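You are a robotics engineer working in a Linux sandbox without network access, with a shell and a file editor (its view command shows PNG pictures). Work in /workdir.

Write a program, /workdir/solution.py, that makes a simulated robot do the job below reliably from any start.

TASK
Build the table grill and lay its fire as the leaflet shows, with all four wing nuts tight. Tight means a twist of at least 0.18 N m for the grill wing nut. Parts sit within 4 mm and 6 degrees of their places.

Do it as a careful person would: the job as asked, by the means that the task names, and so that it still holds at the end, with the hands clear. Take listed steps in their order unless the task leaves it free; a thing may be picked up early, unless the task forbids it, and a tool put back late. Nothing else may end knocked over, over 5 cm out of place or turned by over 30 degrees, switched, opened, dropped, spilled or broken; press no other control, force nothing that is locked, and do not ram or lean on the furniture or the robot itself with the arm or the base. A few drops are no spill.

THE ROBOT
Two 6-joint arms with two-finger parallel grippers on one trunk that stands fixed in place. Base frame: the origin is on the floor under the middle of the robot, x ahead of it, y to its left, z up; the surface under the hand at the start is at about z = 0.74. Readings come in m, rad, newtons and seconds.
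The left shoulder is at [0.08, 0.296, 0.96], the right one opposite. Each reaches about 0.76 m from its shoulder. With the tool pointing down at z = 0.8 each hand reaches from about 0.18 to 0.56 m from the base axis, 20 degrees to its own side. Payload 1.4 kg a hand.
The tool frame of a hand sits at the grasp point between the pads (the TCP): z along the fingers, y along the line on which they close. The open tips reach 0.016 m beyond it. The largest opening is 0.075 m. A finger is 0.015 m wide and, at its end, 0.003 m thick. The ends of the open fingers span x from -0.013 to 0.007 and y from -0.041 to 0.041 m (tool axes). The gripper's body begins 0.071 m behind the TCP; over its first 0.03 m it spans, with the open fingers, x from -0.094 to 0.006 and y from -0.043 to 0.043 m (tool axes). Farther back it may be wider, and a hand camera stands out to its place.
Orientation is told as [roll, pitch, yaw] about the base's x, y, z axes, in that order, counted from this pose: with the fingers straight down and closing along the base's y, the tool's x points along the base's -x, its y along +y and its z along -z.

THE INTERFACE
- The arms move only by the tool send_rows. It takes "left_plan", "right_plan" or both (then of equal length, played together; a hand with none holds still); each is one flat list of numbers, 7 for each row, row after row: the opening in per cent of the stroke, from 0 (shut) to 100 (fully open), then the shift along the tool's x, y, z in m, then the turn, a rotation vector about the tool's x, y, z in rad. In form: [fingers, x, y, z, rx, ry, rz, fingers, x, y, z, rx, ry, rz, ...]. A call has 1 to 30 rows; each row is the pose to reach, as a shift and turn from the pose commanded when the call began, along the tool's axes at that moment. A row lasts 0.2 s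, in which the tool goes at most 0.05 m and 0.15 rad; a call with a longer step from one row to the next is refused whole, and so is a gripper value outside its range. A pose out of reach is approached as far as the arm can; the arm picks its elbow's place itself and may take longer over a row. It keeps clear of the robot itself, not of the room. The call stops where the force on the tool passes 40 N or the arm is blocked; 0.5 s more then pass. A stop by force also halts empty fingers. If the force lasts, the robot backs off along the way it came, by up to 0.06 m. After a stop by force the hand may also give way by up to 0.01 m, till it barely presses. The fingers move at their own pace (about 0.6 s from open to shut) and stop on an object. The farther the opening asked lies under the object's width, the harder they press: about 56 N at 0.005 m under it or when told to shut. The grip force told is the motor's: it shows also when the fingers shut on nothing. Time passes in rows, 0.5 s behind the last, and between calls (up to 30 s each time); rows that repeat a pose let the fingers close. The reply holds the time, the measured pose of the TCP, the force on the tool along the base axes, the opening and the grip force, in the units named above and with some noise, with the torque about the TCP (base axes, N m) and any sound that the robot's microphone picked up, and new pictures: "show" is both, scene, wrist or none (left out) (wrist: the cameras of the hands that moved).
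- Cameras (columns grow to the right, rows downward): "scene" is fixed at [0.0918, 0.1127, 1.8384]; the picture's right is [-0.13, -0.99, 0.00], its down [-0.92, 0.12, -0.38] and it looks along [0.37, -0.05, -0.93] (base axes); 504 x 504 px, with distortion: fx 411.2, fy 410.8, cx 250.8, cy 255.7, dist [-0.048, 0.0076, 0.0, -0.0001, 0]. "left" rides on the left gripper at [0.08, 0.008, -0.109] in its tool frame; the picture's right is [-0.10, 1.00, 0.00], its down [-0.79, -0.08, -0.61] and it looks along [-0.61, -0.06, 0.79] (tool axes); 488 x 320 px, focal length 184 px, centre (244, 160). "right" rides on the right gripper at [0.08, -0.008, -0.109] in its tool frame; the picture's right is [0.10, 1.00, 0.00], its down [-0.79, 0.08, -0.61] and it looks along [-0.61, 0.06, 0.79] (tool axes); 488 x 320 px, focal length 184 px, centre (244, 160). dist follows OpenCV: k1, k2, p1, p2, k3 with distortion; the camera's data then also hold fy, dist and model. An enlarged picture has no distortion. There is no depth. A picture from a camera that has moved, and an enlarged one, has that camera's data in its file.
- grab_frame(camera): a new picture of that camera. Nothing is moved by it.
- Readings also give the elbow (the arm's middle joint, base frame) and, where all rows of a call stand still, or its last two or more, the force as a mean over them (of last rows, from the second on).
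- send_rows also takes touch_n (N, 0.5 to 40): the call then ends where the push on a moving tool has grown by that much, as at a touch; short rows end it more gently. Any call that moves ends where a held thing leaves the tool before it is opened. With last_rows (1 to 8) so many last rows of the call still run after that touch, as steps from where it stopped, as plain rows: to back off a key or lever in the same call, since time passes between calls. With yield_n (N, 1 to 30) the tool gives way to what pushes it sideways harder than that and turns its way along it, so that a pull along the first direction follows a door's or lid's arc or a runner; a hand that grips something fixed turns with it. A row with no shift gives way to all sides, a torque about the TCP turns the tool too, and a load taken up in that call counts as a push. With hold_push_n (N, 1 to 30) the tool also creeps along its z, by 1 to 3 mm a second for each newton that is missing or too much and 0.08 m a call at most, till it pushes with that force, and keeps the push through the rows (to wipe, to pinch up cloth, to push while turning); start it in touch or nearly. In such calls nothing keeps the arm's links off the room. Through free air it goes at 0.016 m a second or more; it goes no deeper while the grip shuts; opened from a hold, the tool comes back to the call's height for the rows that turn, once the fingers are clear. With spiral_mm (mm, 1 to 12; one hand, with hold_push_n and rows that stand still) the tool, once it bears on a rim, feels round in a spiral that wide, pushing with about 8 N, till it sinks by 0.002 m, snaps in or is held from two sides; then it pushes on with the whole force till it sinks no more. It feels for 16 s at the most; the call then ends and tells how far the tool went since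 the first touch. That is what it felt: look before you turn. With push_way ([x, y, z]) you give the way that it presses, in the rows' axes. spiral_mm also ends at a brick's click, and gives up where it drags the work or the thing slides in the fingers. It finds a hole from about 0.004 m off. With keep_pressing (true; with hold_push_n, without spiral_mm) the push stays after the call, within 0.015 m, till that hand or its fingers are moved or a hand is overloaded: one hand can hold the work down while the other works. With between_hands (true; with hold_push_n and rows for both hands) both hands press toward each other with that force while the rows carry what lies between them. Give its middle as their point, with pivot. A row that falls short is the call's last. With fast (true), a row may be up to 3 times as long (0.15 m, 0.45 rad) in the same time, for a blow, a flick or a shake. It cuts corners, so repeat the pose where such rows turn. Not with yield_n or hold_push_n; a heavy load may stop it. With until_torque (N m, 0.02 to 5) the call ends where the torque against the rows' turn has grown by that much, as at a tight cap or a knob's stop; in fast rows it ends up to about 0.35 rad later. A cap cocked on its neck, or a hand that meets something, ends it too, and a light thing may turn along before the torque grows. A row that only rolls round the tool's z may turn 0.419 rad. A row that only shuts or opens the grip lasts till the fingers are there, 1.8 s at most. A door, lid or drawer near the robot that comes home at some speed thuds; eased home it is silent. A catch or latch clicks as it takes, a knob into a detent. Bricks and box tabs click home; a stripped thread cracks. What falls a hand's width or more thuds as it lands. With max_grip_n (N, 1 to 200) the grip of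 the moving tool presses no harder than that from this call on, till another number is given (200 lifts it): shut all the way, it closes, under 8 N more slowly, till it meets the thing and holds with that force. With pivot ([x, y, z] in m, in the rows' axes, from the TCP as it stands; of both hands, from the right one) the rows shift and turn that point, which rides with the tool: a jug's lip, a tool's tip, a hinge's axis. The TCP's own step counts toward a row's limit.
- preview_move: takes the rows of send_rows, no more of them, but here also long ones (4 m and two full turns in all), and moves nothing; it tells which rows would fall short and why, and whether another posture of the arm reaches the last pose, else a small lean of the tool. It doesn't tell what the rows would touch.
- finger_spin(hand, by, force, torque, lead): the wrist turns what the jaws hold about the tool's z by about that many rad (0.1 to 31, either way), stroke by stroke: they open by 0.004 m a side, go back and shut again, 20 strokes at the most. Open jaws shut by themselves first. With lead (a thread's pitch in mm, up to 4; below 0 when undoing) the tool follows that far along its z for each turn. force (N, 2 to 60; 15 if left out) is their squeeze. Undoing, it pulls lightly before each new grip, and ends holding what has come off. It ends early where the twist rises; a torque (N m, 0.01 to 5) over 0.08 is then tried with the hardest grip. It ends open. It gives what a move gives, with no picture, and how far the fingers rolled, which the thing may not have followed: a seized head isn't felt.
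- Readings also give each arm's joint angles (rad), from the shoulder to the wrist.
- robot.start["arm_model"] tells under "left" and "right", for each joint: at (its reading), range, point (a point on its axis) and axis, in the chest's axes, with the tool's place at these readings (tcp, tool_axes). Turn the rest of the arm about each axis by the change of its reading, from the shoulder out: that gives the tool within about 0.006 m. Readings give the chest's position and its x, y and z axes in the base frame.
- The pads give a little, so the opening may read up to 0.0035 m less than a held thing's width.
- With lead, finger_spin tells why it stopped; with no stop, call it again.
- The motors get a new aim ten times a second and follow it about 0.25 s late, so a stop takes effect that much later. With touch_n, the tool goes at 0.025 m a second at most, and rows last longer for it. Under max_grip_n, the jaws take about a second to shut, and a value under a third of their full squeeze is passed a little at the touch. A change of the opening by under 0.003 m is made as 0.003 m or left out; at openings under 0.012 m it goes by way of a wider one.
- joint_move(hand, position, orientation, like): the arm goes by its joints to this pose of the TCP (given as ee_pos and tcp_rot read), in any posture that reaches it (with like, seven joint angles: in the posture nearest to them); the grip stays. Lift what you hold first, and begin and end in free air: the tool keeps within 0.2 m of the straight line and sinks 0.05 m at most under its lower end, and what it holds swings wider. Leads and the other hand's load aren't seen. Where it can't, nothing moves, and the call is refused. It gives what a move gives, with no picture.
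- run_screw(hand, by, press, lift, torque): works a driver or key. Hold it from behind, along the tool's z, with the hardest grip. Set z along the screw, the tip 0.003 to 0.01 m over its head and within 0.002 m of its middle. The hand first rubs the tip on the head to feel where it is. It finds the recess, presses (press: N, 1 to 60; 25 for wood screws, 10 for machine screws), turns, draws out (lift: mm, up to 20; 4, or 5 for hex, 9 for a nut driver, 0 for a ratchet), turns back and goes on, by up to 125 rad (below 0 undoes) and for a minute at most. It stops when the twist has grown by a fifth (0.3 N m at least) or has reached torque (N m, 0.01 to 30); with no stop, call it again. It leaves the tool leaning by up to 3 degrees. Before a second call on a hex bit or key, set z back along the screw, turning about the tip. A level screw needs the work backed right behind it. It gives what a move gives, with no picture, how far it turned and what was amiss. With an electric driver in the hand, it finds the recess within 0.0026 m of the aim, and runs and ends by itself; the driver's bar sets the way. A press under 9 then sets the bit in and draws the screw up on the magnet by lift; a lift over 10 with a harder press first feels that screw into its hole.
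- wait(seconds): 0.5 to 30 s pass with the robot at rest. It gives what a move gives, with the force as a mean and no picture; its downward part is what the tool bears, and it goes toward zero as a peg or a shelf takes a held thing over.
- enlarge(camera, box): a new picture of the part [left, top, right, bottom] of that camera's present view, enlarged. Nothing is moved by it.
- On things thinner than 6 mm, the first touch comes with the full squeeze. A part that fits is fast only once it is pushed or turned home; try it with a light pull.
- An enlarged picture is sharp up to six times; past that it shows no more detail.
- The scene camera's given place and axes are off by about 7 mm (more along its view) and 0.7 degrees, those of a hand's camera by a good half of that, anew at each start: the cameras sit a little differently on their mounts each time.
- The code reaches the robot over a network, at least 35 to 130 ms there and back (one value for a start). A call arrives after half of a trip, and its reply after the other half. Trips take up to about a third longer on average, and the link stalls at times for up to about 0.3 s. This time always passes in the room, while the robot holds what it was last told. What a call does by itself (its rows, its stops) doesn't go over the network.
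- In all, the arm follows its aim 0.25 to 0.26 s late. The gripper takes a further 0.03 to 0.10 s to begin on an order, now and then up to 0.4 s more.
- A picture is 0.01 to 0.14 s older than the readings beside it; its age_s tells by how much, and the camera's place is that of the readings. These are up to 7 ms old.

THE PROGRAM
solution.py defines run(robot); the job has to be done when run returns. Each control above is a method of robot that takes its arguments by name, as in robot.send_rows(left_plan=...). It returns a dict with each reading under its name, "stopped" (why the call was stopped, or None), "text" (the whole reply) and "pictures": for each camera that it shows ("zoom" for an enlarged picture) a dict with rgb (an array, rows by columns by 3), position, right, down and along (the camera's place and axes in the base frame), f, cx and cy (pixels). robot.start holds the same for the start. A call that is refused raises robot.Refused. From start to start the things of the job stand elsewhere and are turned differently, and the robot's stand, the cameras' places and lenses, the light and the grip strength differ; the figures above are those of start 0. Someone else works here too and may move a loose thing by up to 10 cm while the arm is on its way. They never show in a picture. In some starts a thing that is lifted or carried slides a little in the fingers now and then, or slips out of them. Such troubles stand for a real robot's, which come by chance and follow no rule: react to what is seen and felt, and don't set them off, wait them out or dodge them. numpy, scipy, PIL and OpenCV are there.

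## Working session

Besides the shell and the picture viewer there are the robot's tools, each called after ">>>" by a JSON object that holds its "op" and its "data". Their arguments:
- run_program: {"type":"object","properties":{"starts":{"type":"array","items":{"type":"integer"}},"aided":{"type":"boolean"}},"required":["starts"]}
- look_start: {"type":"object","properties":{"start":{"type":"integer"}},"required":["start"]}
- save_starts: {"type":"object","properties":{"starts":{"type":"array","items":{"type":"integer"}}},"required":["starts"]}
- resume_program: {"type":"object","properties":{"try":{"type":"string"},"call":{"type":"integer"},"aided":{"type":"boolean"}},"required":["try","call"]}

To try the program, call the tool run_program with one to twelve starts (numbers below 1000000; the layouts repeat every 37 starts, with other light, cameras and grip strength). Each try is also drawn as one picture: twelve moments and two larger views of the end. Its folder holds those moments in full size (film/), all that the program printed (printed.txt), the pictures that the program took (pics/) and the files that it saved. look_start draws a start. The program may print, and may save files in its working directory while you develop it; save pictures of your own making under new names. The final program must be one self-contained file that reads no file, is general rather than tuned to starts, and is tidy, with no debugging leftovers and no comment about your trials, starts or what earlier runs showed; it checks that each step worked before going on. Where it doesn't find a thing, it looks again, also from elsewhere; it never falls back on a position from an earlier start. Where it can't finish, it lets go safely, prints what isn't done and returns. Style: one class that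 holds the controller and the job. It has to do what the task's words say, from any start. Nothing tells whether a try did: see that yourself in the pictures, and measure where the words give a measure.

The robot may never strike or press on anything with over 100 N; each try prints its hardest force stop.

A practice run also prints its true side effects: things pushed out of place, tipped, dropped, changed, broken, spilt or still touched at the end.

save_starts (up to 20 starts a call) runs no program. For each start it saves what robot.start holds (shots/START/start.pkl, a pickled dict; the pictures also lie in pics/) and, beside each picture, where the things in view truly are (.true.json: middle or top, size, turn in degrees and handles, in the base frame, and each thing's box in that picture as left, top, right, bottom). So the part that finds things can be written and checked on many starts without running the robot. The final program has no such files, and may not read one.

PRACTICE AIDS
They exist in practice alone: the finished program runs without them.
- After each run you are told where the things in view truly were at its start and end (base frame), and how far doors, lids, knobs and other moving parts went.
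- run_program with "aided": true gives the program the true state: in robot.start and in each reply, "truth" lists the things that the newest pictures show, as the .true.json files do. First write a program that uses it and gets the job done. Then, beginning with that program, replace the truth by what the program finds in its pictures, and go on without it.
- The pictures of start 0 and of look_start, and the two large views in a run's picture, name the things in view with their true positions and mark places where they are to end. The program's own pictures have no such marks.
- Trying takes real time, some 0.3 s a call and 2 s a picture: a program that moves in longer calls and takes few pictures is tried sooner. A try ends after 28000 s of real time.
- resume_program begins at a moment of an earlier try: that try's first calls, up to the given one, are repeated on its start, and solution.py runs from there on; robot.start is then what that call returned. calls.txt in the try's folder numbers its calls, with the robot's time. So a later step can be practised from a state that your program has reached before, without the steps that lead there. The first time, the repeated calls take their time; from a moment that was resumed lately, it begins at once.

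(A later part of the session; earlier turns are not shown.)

View /tmp/a1.png

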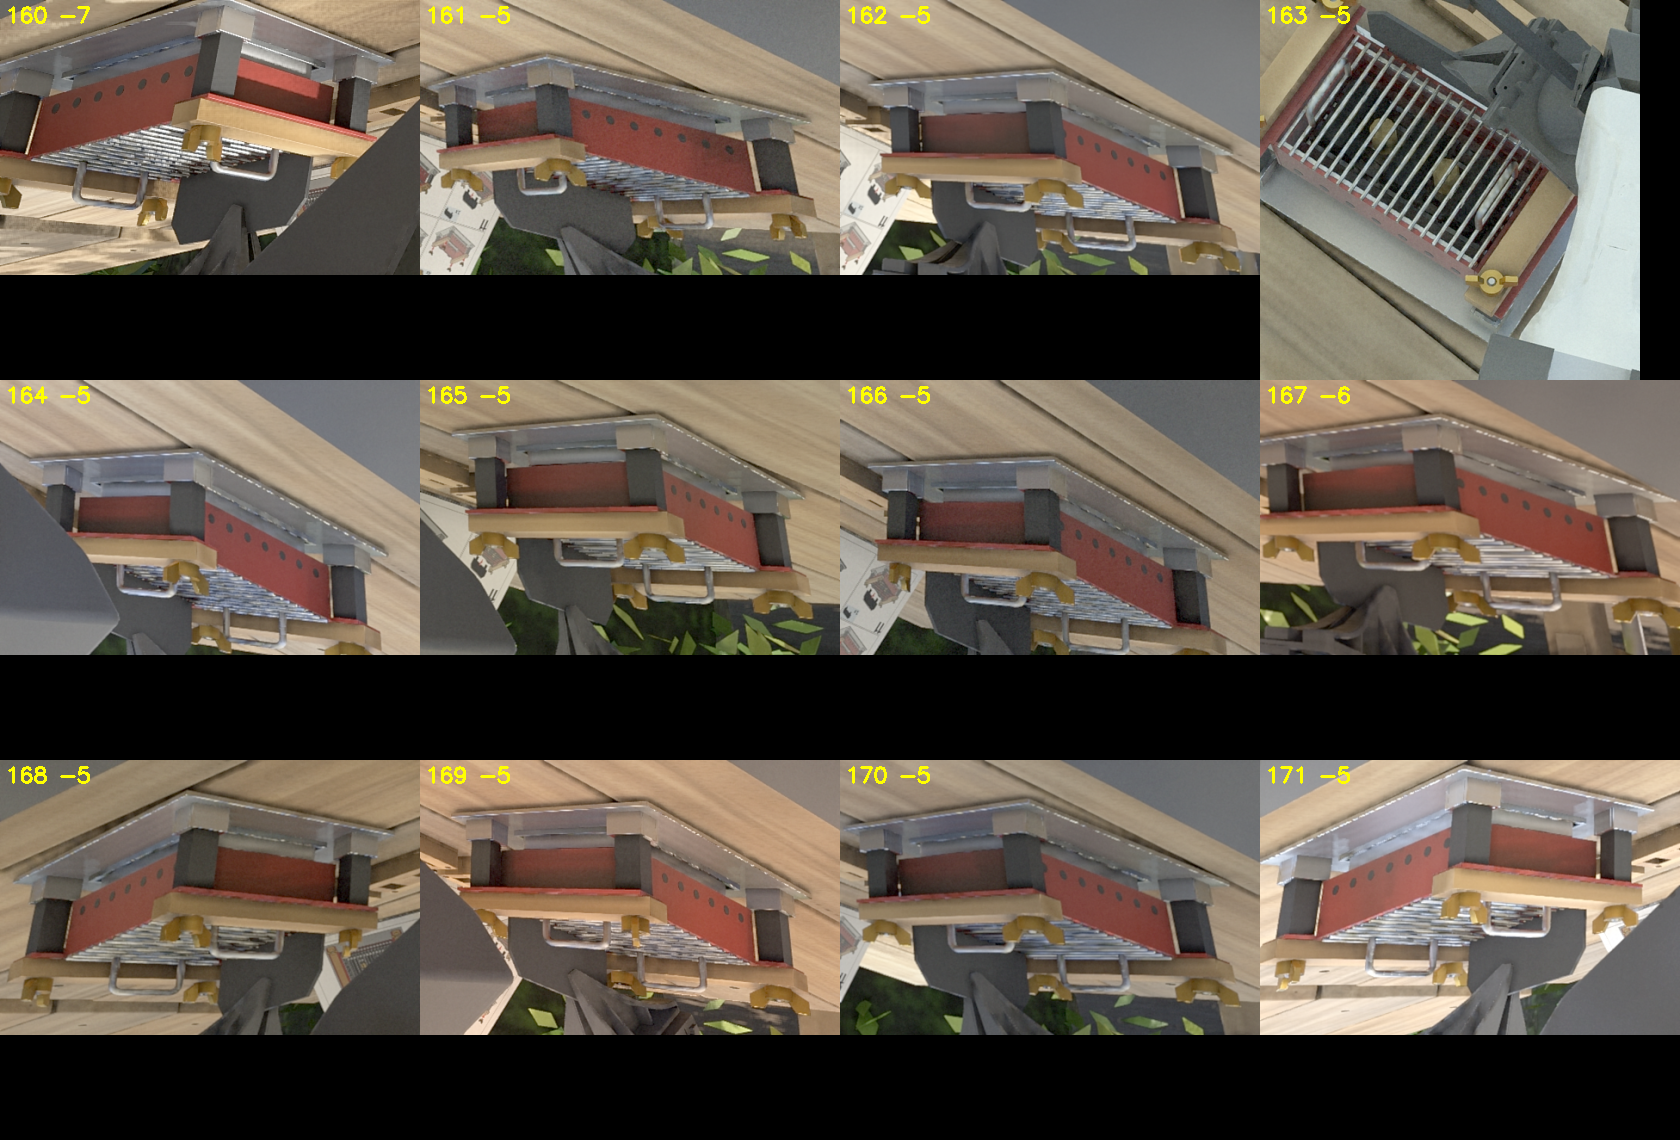

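View /tmp/a.png

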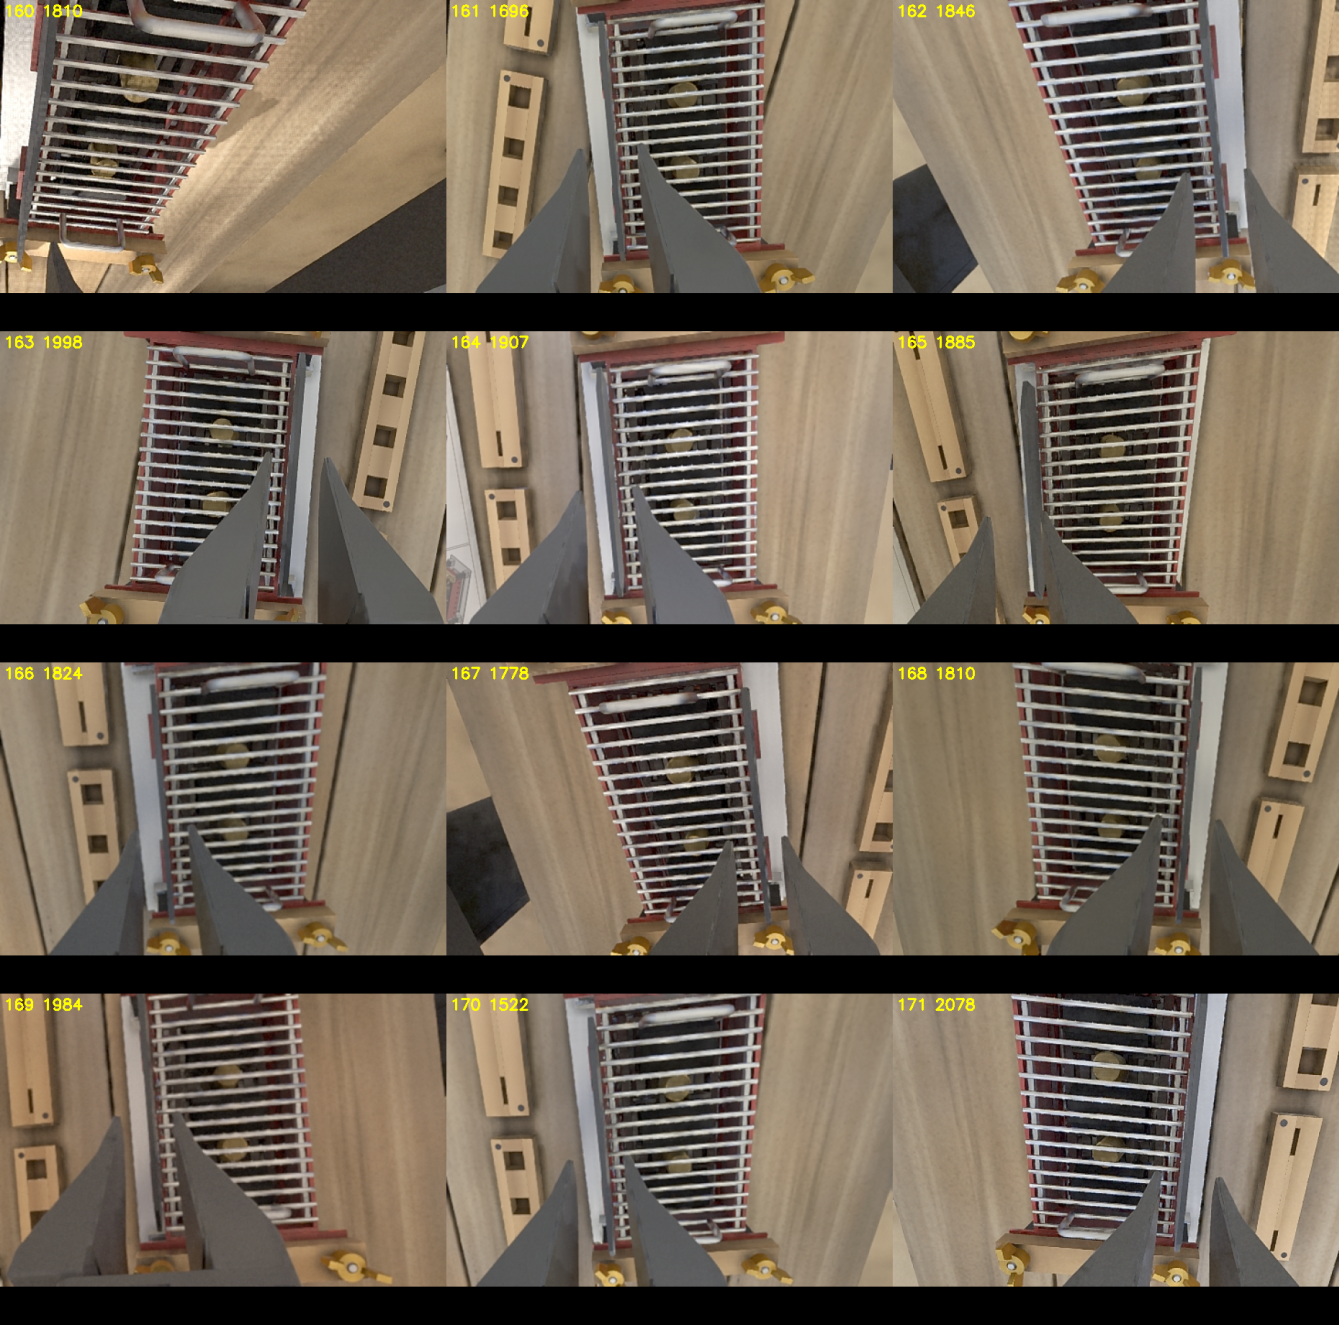

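```bash
cd /workdir && sed -n 230,280p src/5_job.py; sed -n 350,420p src/5_job.py; python3 - <<'E'
import cv2,glob,numpy as np
ims=[]
for f in sorted(glob.glob('runs/077_start170/film/*.png'))[:7]+sorted(glob.glob('runs/077_start171/film/*.png'))[-1:]:
    im=cv2.imread(f); im=cv2.resize(im,(380,380),interpolation=cv2.INTER_AREA); cv2.putText(im,f[14:17]+' '+f.split('_')[-1][:-4],(4,18),0,.6,(0,255,255),2); ims.append(im)
cv2.imwrite('/tmp/a.png',np.vstack([np.hstack(ims[:4]),np.hstack(ims[4:])]))
E
grep -v -E "enlarge$|send_rows$" runs/077_start171/calls.txt | awk '{$1="";$2="";print}' | sort | uniq -c | head
```

```text
    def call(self, control, **arguments):
        reply = self.reply = getattr(self.robot, control)(**arguments)
        for arm in self.arms:
            self.note_posture(arm, self.told_tool(reply, arm.name))
            arm.width = reply[f"{arm.name}_grip_width"]
        for arm in self.arms:
            if arm.held and (arm.width < 0.0007 or "left the tool" in (reply["stopped"] or "")):
                arm.aim, part = None, arm.held
                self.forget(part)
                raise RuntimeError(f"the {part.kind} slipped out of the fingers")
        return reply

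    def posture(self, arm, tool):
        """The joint readings at which the tool truly has this pose, or these poses."""
        q = joints_for(inv(self.where(arm.base)) @ tool @ inv(arm.tool.place), 0.008)
        return q - self.joint_error(arm.joints)

    def tools_at(self, arm, postures):
        base, error = self.where(arm.base), self.joint_error(arm.joints)
        return np.array([base @ chain(q + error)[0] @ arm.tool.place for q in postures])

    def anchor(self, arm):
        """Give the arm its aim outright, since rows count from a command that may have drifted from it.

        After a stop, the aim is where the arm stands.
        """
        if arm.aim is None:
            arm.aim = np.clip(arm.joints.q + arm.bias, *LIMITS)
        T = arm.foot @ chain(arm.aim)[0] @ DOWN
        with suppress(self.robot.Refused):
            self.call("joint_move", hand=arm.name, position=T[:3, 3].tolist(),
                      orientation=Rotation.from_matrix(T[:3, :3]).as_euler("xyz").tolist())

    def send(self, arm, aims, **options):
        """Send one row for each of these aims of the joints. Gives the reason if the robot stopped them."""
        if arm.aim is None:
            self.anchor(arm)
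        scale = 3 if options.get("fast") else 1
        path, aims = [arm.aim], np.clip(aims, LIMITS[0] + 0.01, LIMITS[1] - 0.01)
        for aim, length in zip(aims, row_lengths([arm.aim, *aims], 0.047 * scale, 0.143 * scale)):
            path += list(np.linspace(path[-1], aim, int(length) + 2)[1:])
        for first in range(0, len(path) - 1, 30):
            start = inv(chain(path[first])[0])
            rows = [(100 * arm.opening / STROKE, *unstep(start @ chain(q)[0])) for q in path[first + 1:][:30]]
            reply = self.call("send_rows", **{f"{arm.name}_plan": np.ravel(rows).tolist()}, **options)
            if reply["stopped"] or "out of reach" in reply["text"]:
                arm.aim = None
                return reply["stopped"] or "out of reach"
        arm.aim = path[-1]
        return None

    def cloud(self, *without):
        """Points on the known things."""
        return np.vstack([apply(self.where(thing), thing.body.cloud) for thing in self.things if thing not in without])

    def hazards(self, arm):
        """Points that a travelling hand keeps clear of; it stays high while a tall thing is not yet found."""
        clouds = [apply(self.where(other.tool), hand_cloud(other.width)) for other in self.arms
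                  if other is not arm and other.held]
        if not (self.all("leg stand") and self.all("shield stand")):
            clouds.append(np.mgrid[0.42:0.75:0.01, -0.3:0.5:0.01, 0.835:0.84:0.01].reshape(3, -1).T)
        return np.vstack([self.cloud(arm.held), *clouds])

    def lifted(self, arm, tool, level):
        """The tool raised to a level, and drawn toward the arm's foot if it cannot get there otherwise."""
        top = above(tool, max(level - tool[2, 3], 0))
        inward = (arm.foot - tool)[:3, 3] * (1, 1, 0)
        for pull in np.arange(0, 0.16, 0.015):
            for lean in (0, 0.15, 0.3):
                turn = pose(turn=lean * np.cross(UP, inward) / norm(inward))
                near = pose(top[:3, 3] + pull * inward / norm(inward), (turn @ top)[:3, :3])
                if leeway(self.posture(arm, near)) > 0.02:
                    return near
        return tool

    def route(self, arm, goal, room=0.02):
        """The lowest way through free air to a posture."""
        ends = self.tools_at(arm, [arm.joints.q, goal])
        cloud = self.hazards(arm)
        load = arm.held and (arm.held.body, arm.held.place)
        width, routes = max(arm.width, arm.opening), []
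        for level in (TABLE, *(ends[:, 2, 3].min() + np.arange(0.02, 0.2, 0.025))):
            tops = [self.lifted(arm, end, level) for end in ends]
            path = [arm.joints.q, *self.straight(arm, tops[0], ends[0]), *self.straight(arm, tops[1], ends[1])[::-1]]
            path = np.array([*path, goal])
            path = fine(path[leeway(path) > -0.05], 0.05)
            tools = self.tools_at(arm, path)
            rooms = np.array([hand_clearance(tool, width, cloud, load, room) for tool in tools])
            away = [norm((tools - end)[:, :2, 3]) for end in ends]
            needs = np.minimum(min(rooms[0], 0.005) + 0.4 * away[0], min(rooms[-1], 0.005) + 0.4 * away[1])
            routes.append(((rooms - needs.clip(None, room)).min(), path))
            if routes[-1][0] > -0.002:
                break
        spare, path = max(routes, key=lambda route: route[0])
        if spare < -0.8 * room:
            raise RuntimeError(f"the {arm.name} arm has no free way")
        return path[1:]

    def open_to(self, arm, opening):
        """Choose the opening for the next move; fingers that would meet something on their way are lifted first."""
        tool, cloud = self.where(arm.tool), self.cloud()
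        if min(hand_clearance(tool, width, cloud) for width in np.linspace(arm.width, opening, 8)) < 0.002:
            self.withdraw(arm, 0.03)
        arm.opening = opening

    def travel(self, arm, tool):
        """Take the tool through free air to a pose, with the other arm out of the way unless it holds a part."""
        self.park(*(other for other in self.arms if other is not arm and not other.held))
        goal = self.posture(arm, tool)
        if leeway(goal) < -0.045:
            raise RuntimeError(f"the {arm.name} arm cannot reach its aim")
        stopped = self.drive(arm, self.route(arm, goal))
        if stopped:
            raise RuntimeError(f"the {arm.name} arm was stopped on its way: {stopped}")
        self.anchor(arm)

    def park(self, *arms):
        """Swing arms aside, with their cameras turned to the table."""
        for arm in arms:
            if not arm.parked:
                aside = np.array([1.5 * arm.side, 0.2, 0.15, -0.35, -0.55 * arm.side, -1.9 * arm.side])
                arm.parked = not self.drive(arm, self.route(arm, aside))
    127   s joint_move
```

View /tmp/a.png

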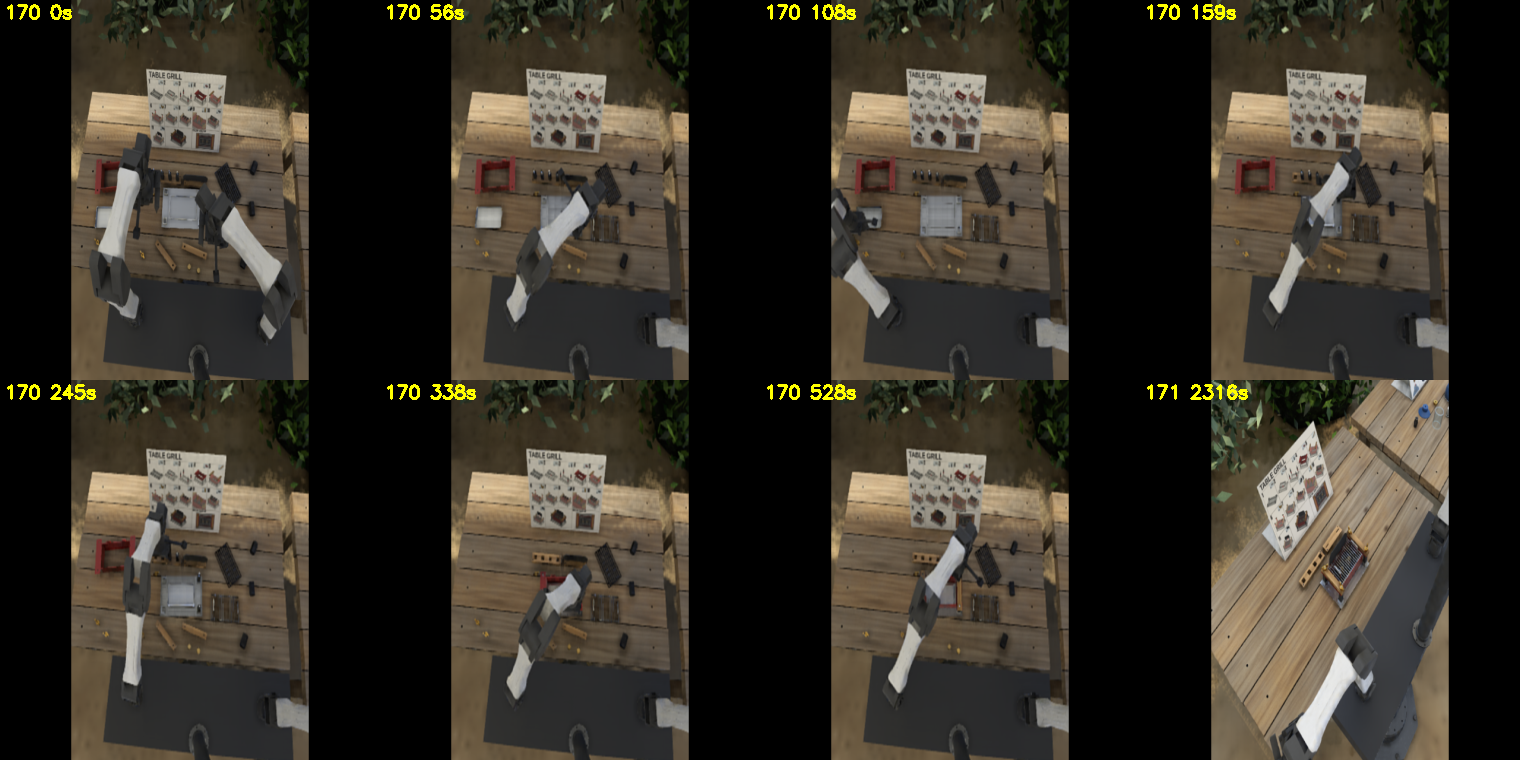

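```bash
cd /workdir; cmp solution.py /tmp/solution_077.py && echo same; wc solution.py; python3 -m py_compile solution.py && echo ok; grep -n "open(\|truth\|pickle\|imwrite\|np.save\|np.load" solution.py; grep -n "^class \|^def run" solution.py; grep -n -i "start [0-9]\|trial\|earlier run\|debug" solution.py
```

```text
same
  2456  16873 134125 solution.py
ok
916:class GrillBuilder:
2452:def run(robot):
```

```bash
cd /workdir; ls -d */*077* *077* 2>/dev/null | head -20; for d in $(ls -d tries/*077* runs/*077* 2>/dev/null); do for f in $(find $d -name printed.txt | sort); do echo "== $f"; cat $f | cut -c1-160 | tail -30; done; done
```

```text
off077.py
runs/077_start160
runs/077_start161
runs/077_start162
runs/077_start163
runs/077_start164
runs/077_start165
runs/077_start166
runs/077_start167
runs/077_start168
runs/077_start169
runs/077_start170
runs/077_start171
== runs/077_start160/printed.txt
Trouble: the pan is not where it was
The grill is built and its fire is laid.
== runs/077_start161/printed.txt
Trouble: the pan slipped out of the fingers
Trouble: the grate slipped out of the fingers
The grill is built and its fire is laid.
== runs/077_start162/printed.txt
Trouble: the left hand does not get into place
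Trouble: the left hand does not get into place
The grill is built and its fire is laid.
== runs/077_start163/printed.txt
The grill is built and its fire is laid.
== runs/077_start164/printed.txt
Trouble: the handle is not where it was
Trouble: the rack does not sit in its place
The grill is built and its fire is laid.
== runs/077_start165/printed.txt
The grill is built and its fire is laid.
== runs/077_start166/printed.txt
Trouble: the log is not where it was
The grill is built and its fire is laid.
== runs/077_start167/printed.txt
Trouble: the nut does not go in
The grill is built and its fire is laid.
== runs/077_start168/printed.txt
Trouble: the nut is not where it was
Trouble: the shield is not where it was
The grill is built and its fire is laid.
== runs/077_start169/printed.txt
Trouble: the leg does not go home
Trouble: the leg does not go home
The grill is built and its fire is laid.
== runs/077_start170/printed.txt
The grill is built and its fire is laid.
== runs/077_start171/printed.txt
Trouble: the leg does not go home
Trouble: the left arm was stopped on its way: out of reach
Trouble: the left arm was stopped on its way: out of reach
Trouble: the log does not sit in its place
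Trouble: the left hand does not get into place
Trouble: the left arm was stopped on its way: out of reach
The grill is built and its fire is laid.
```

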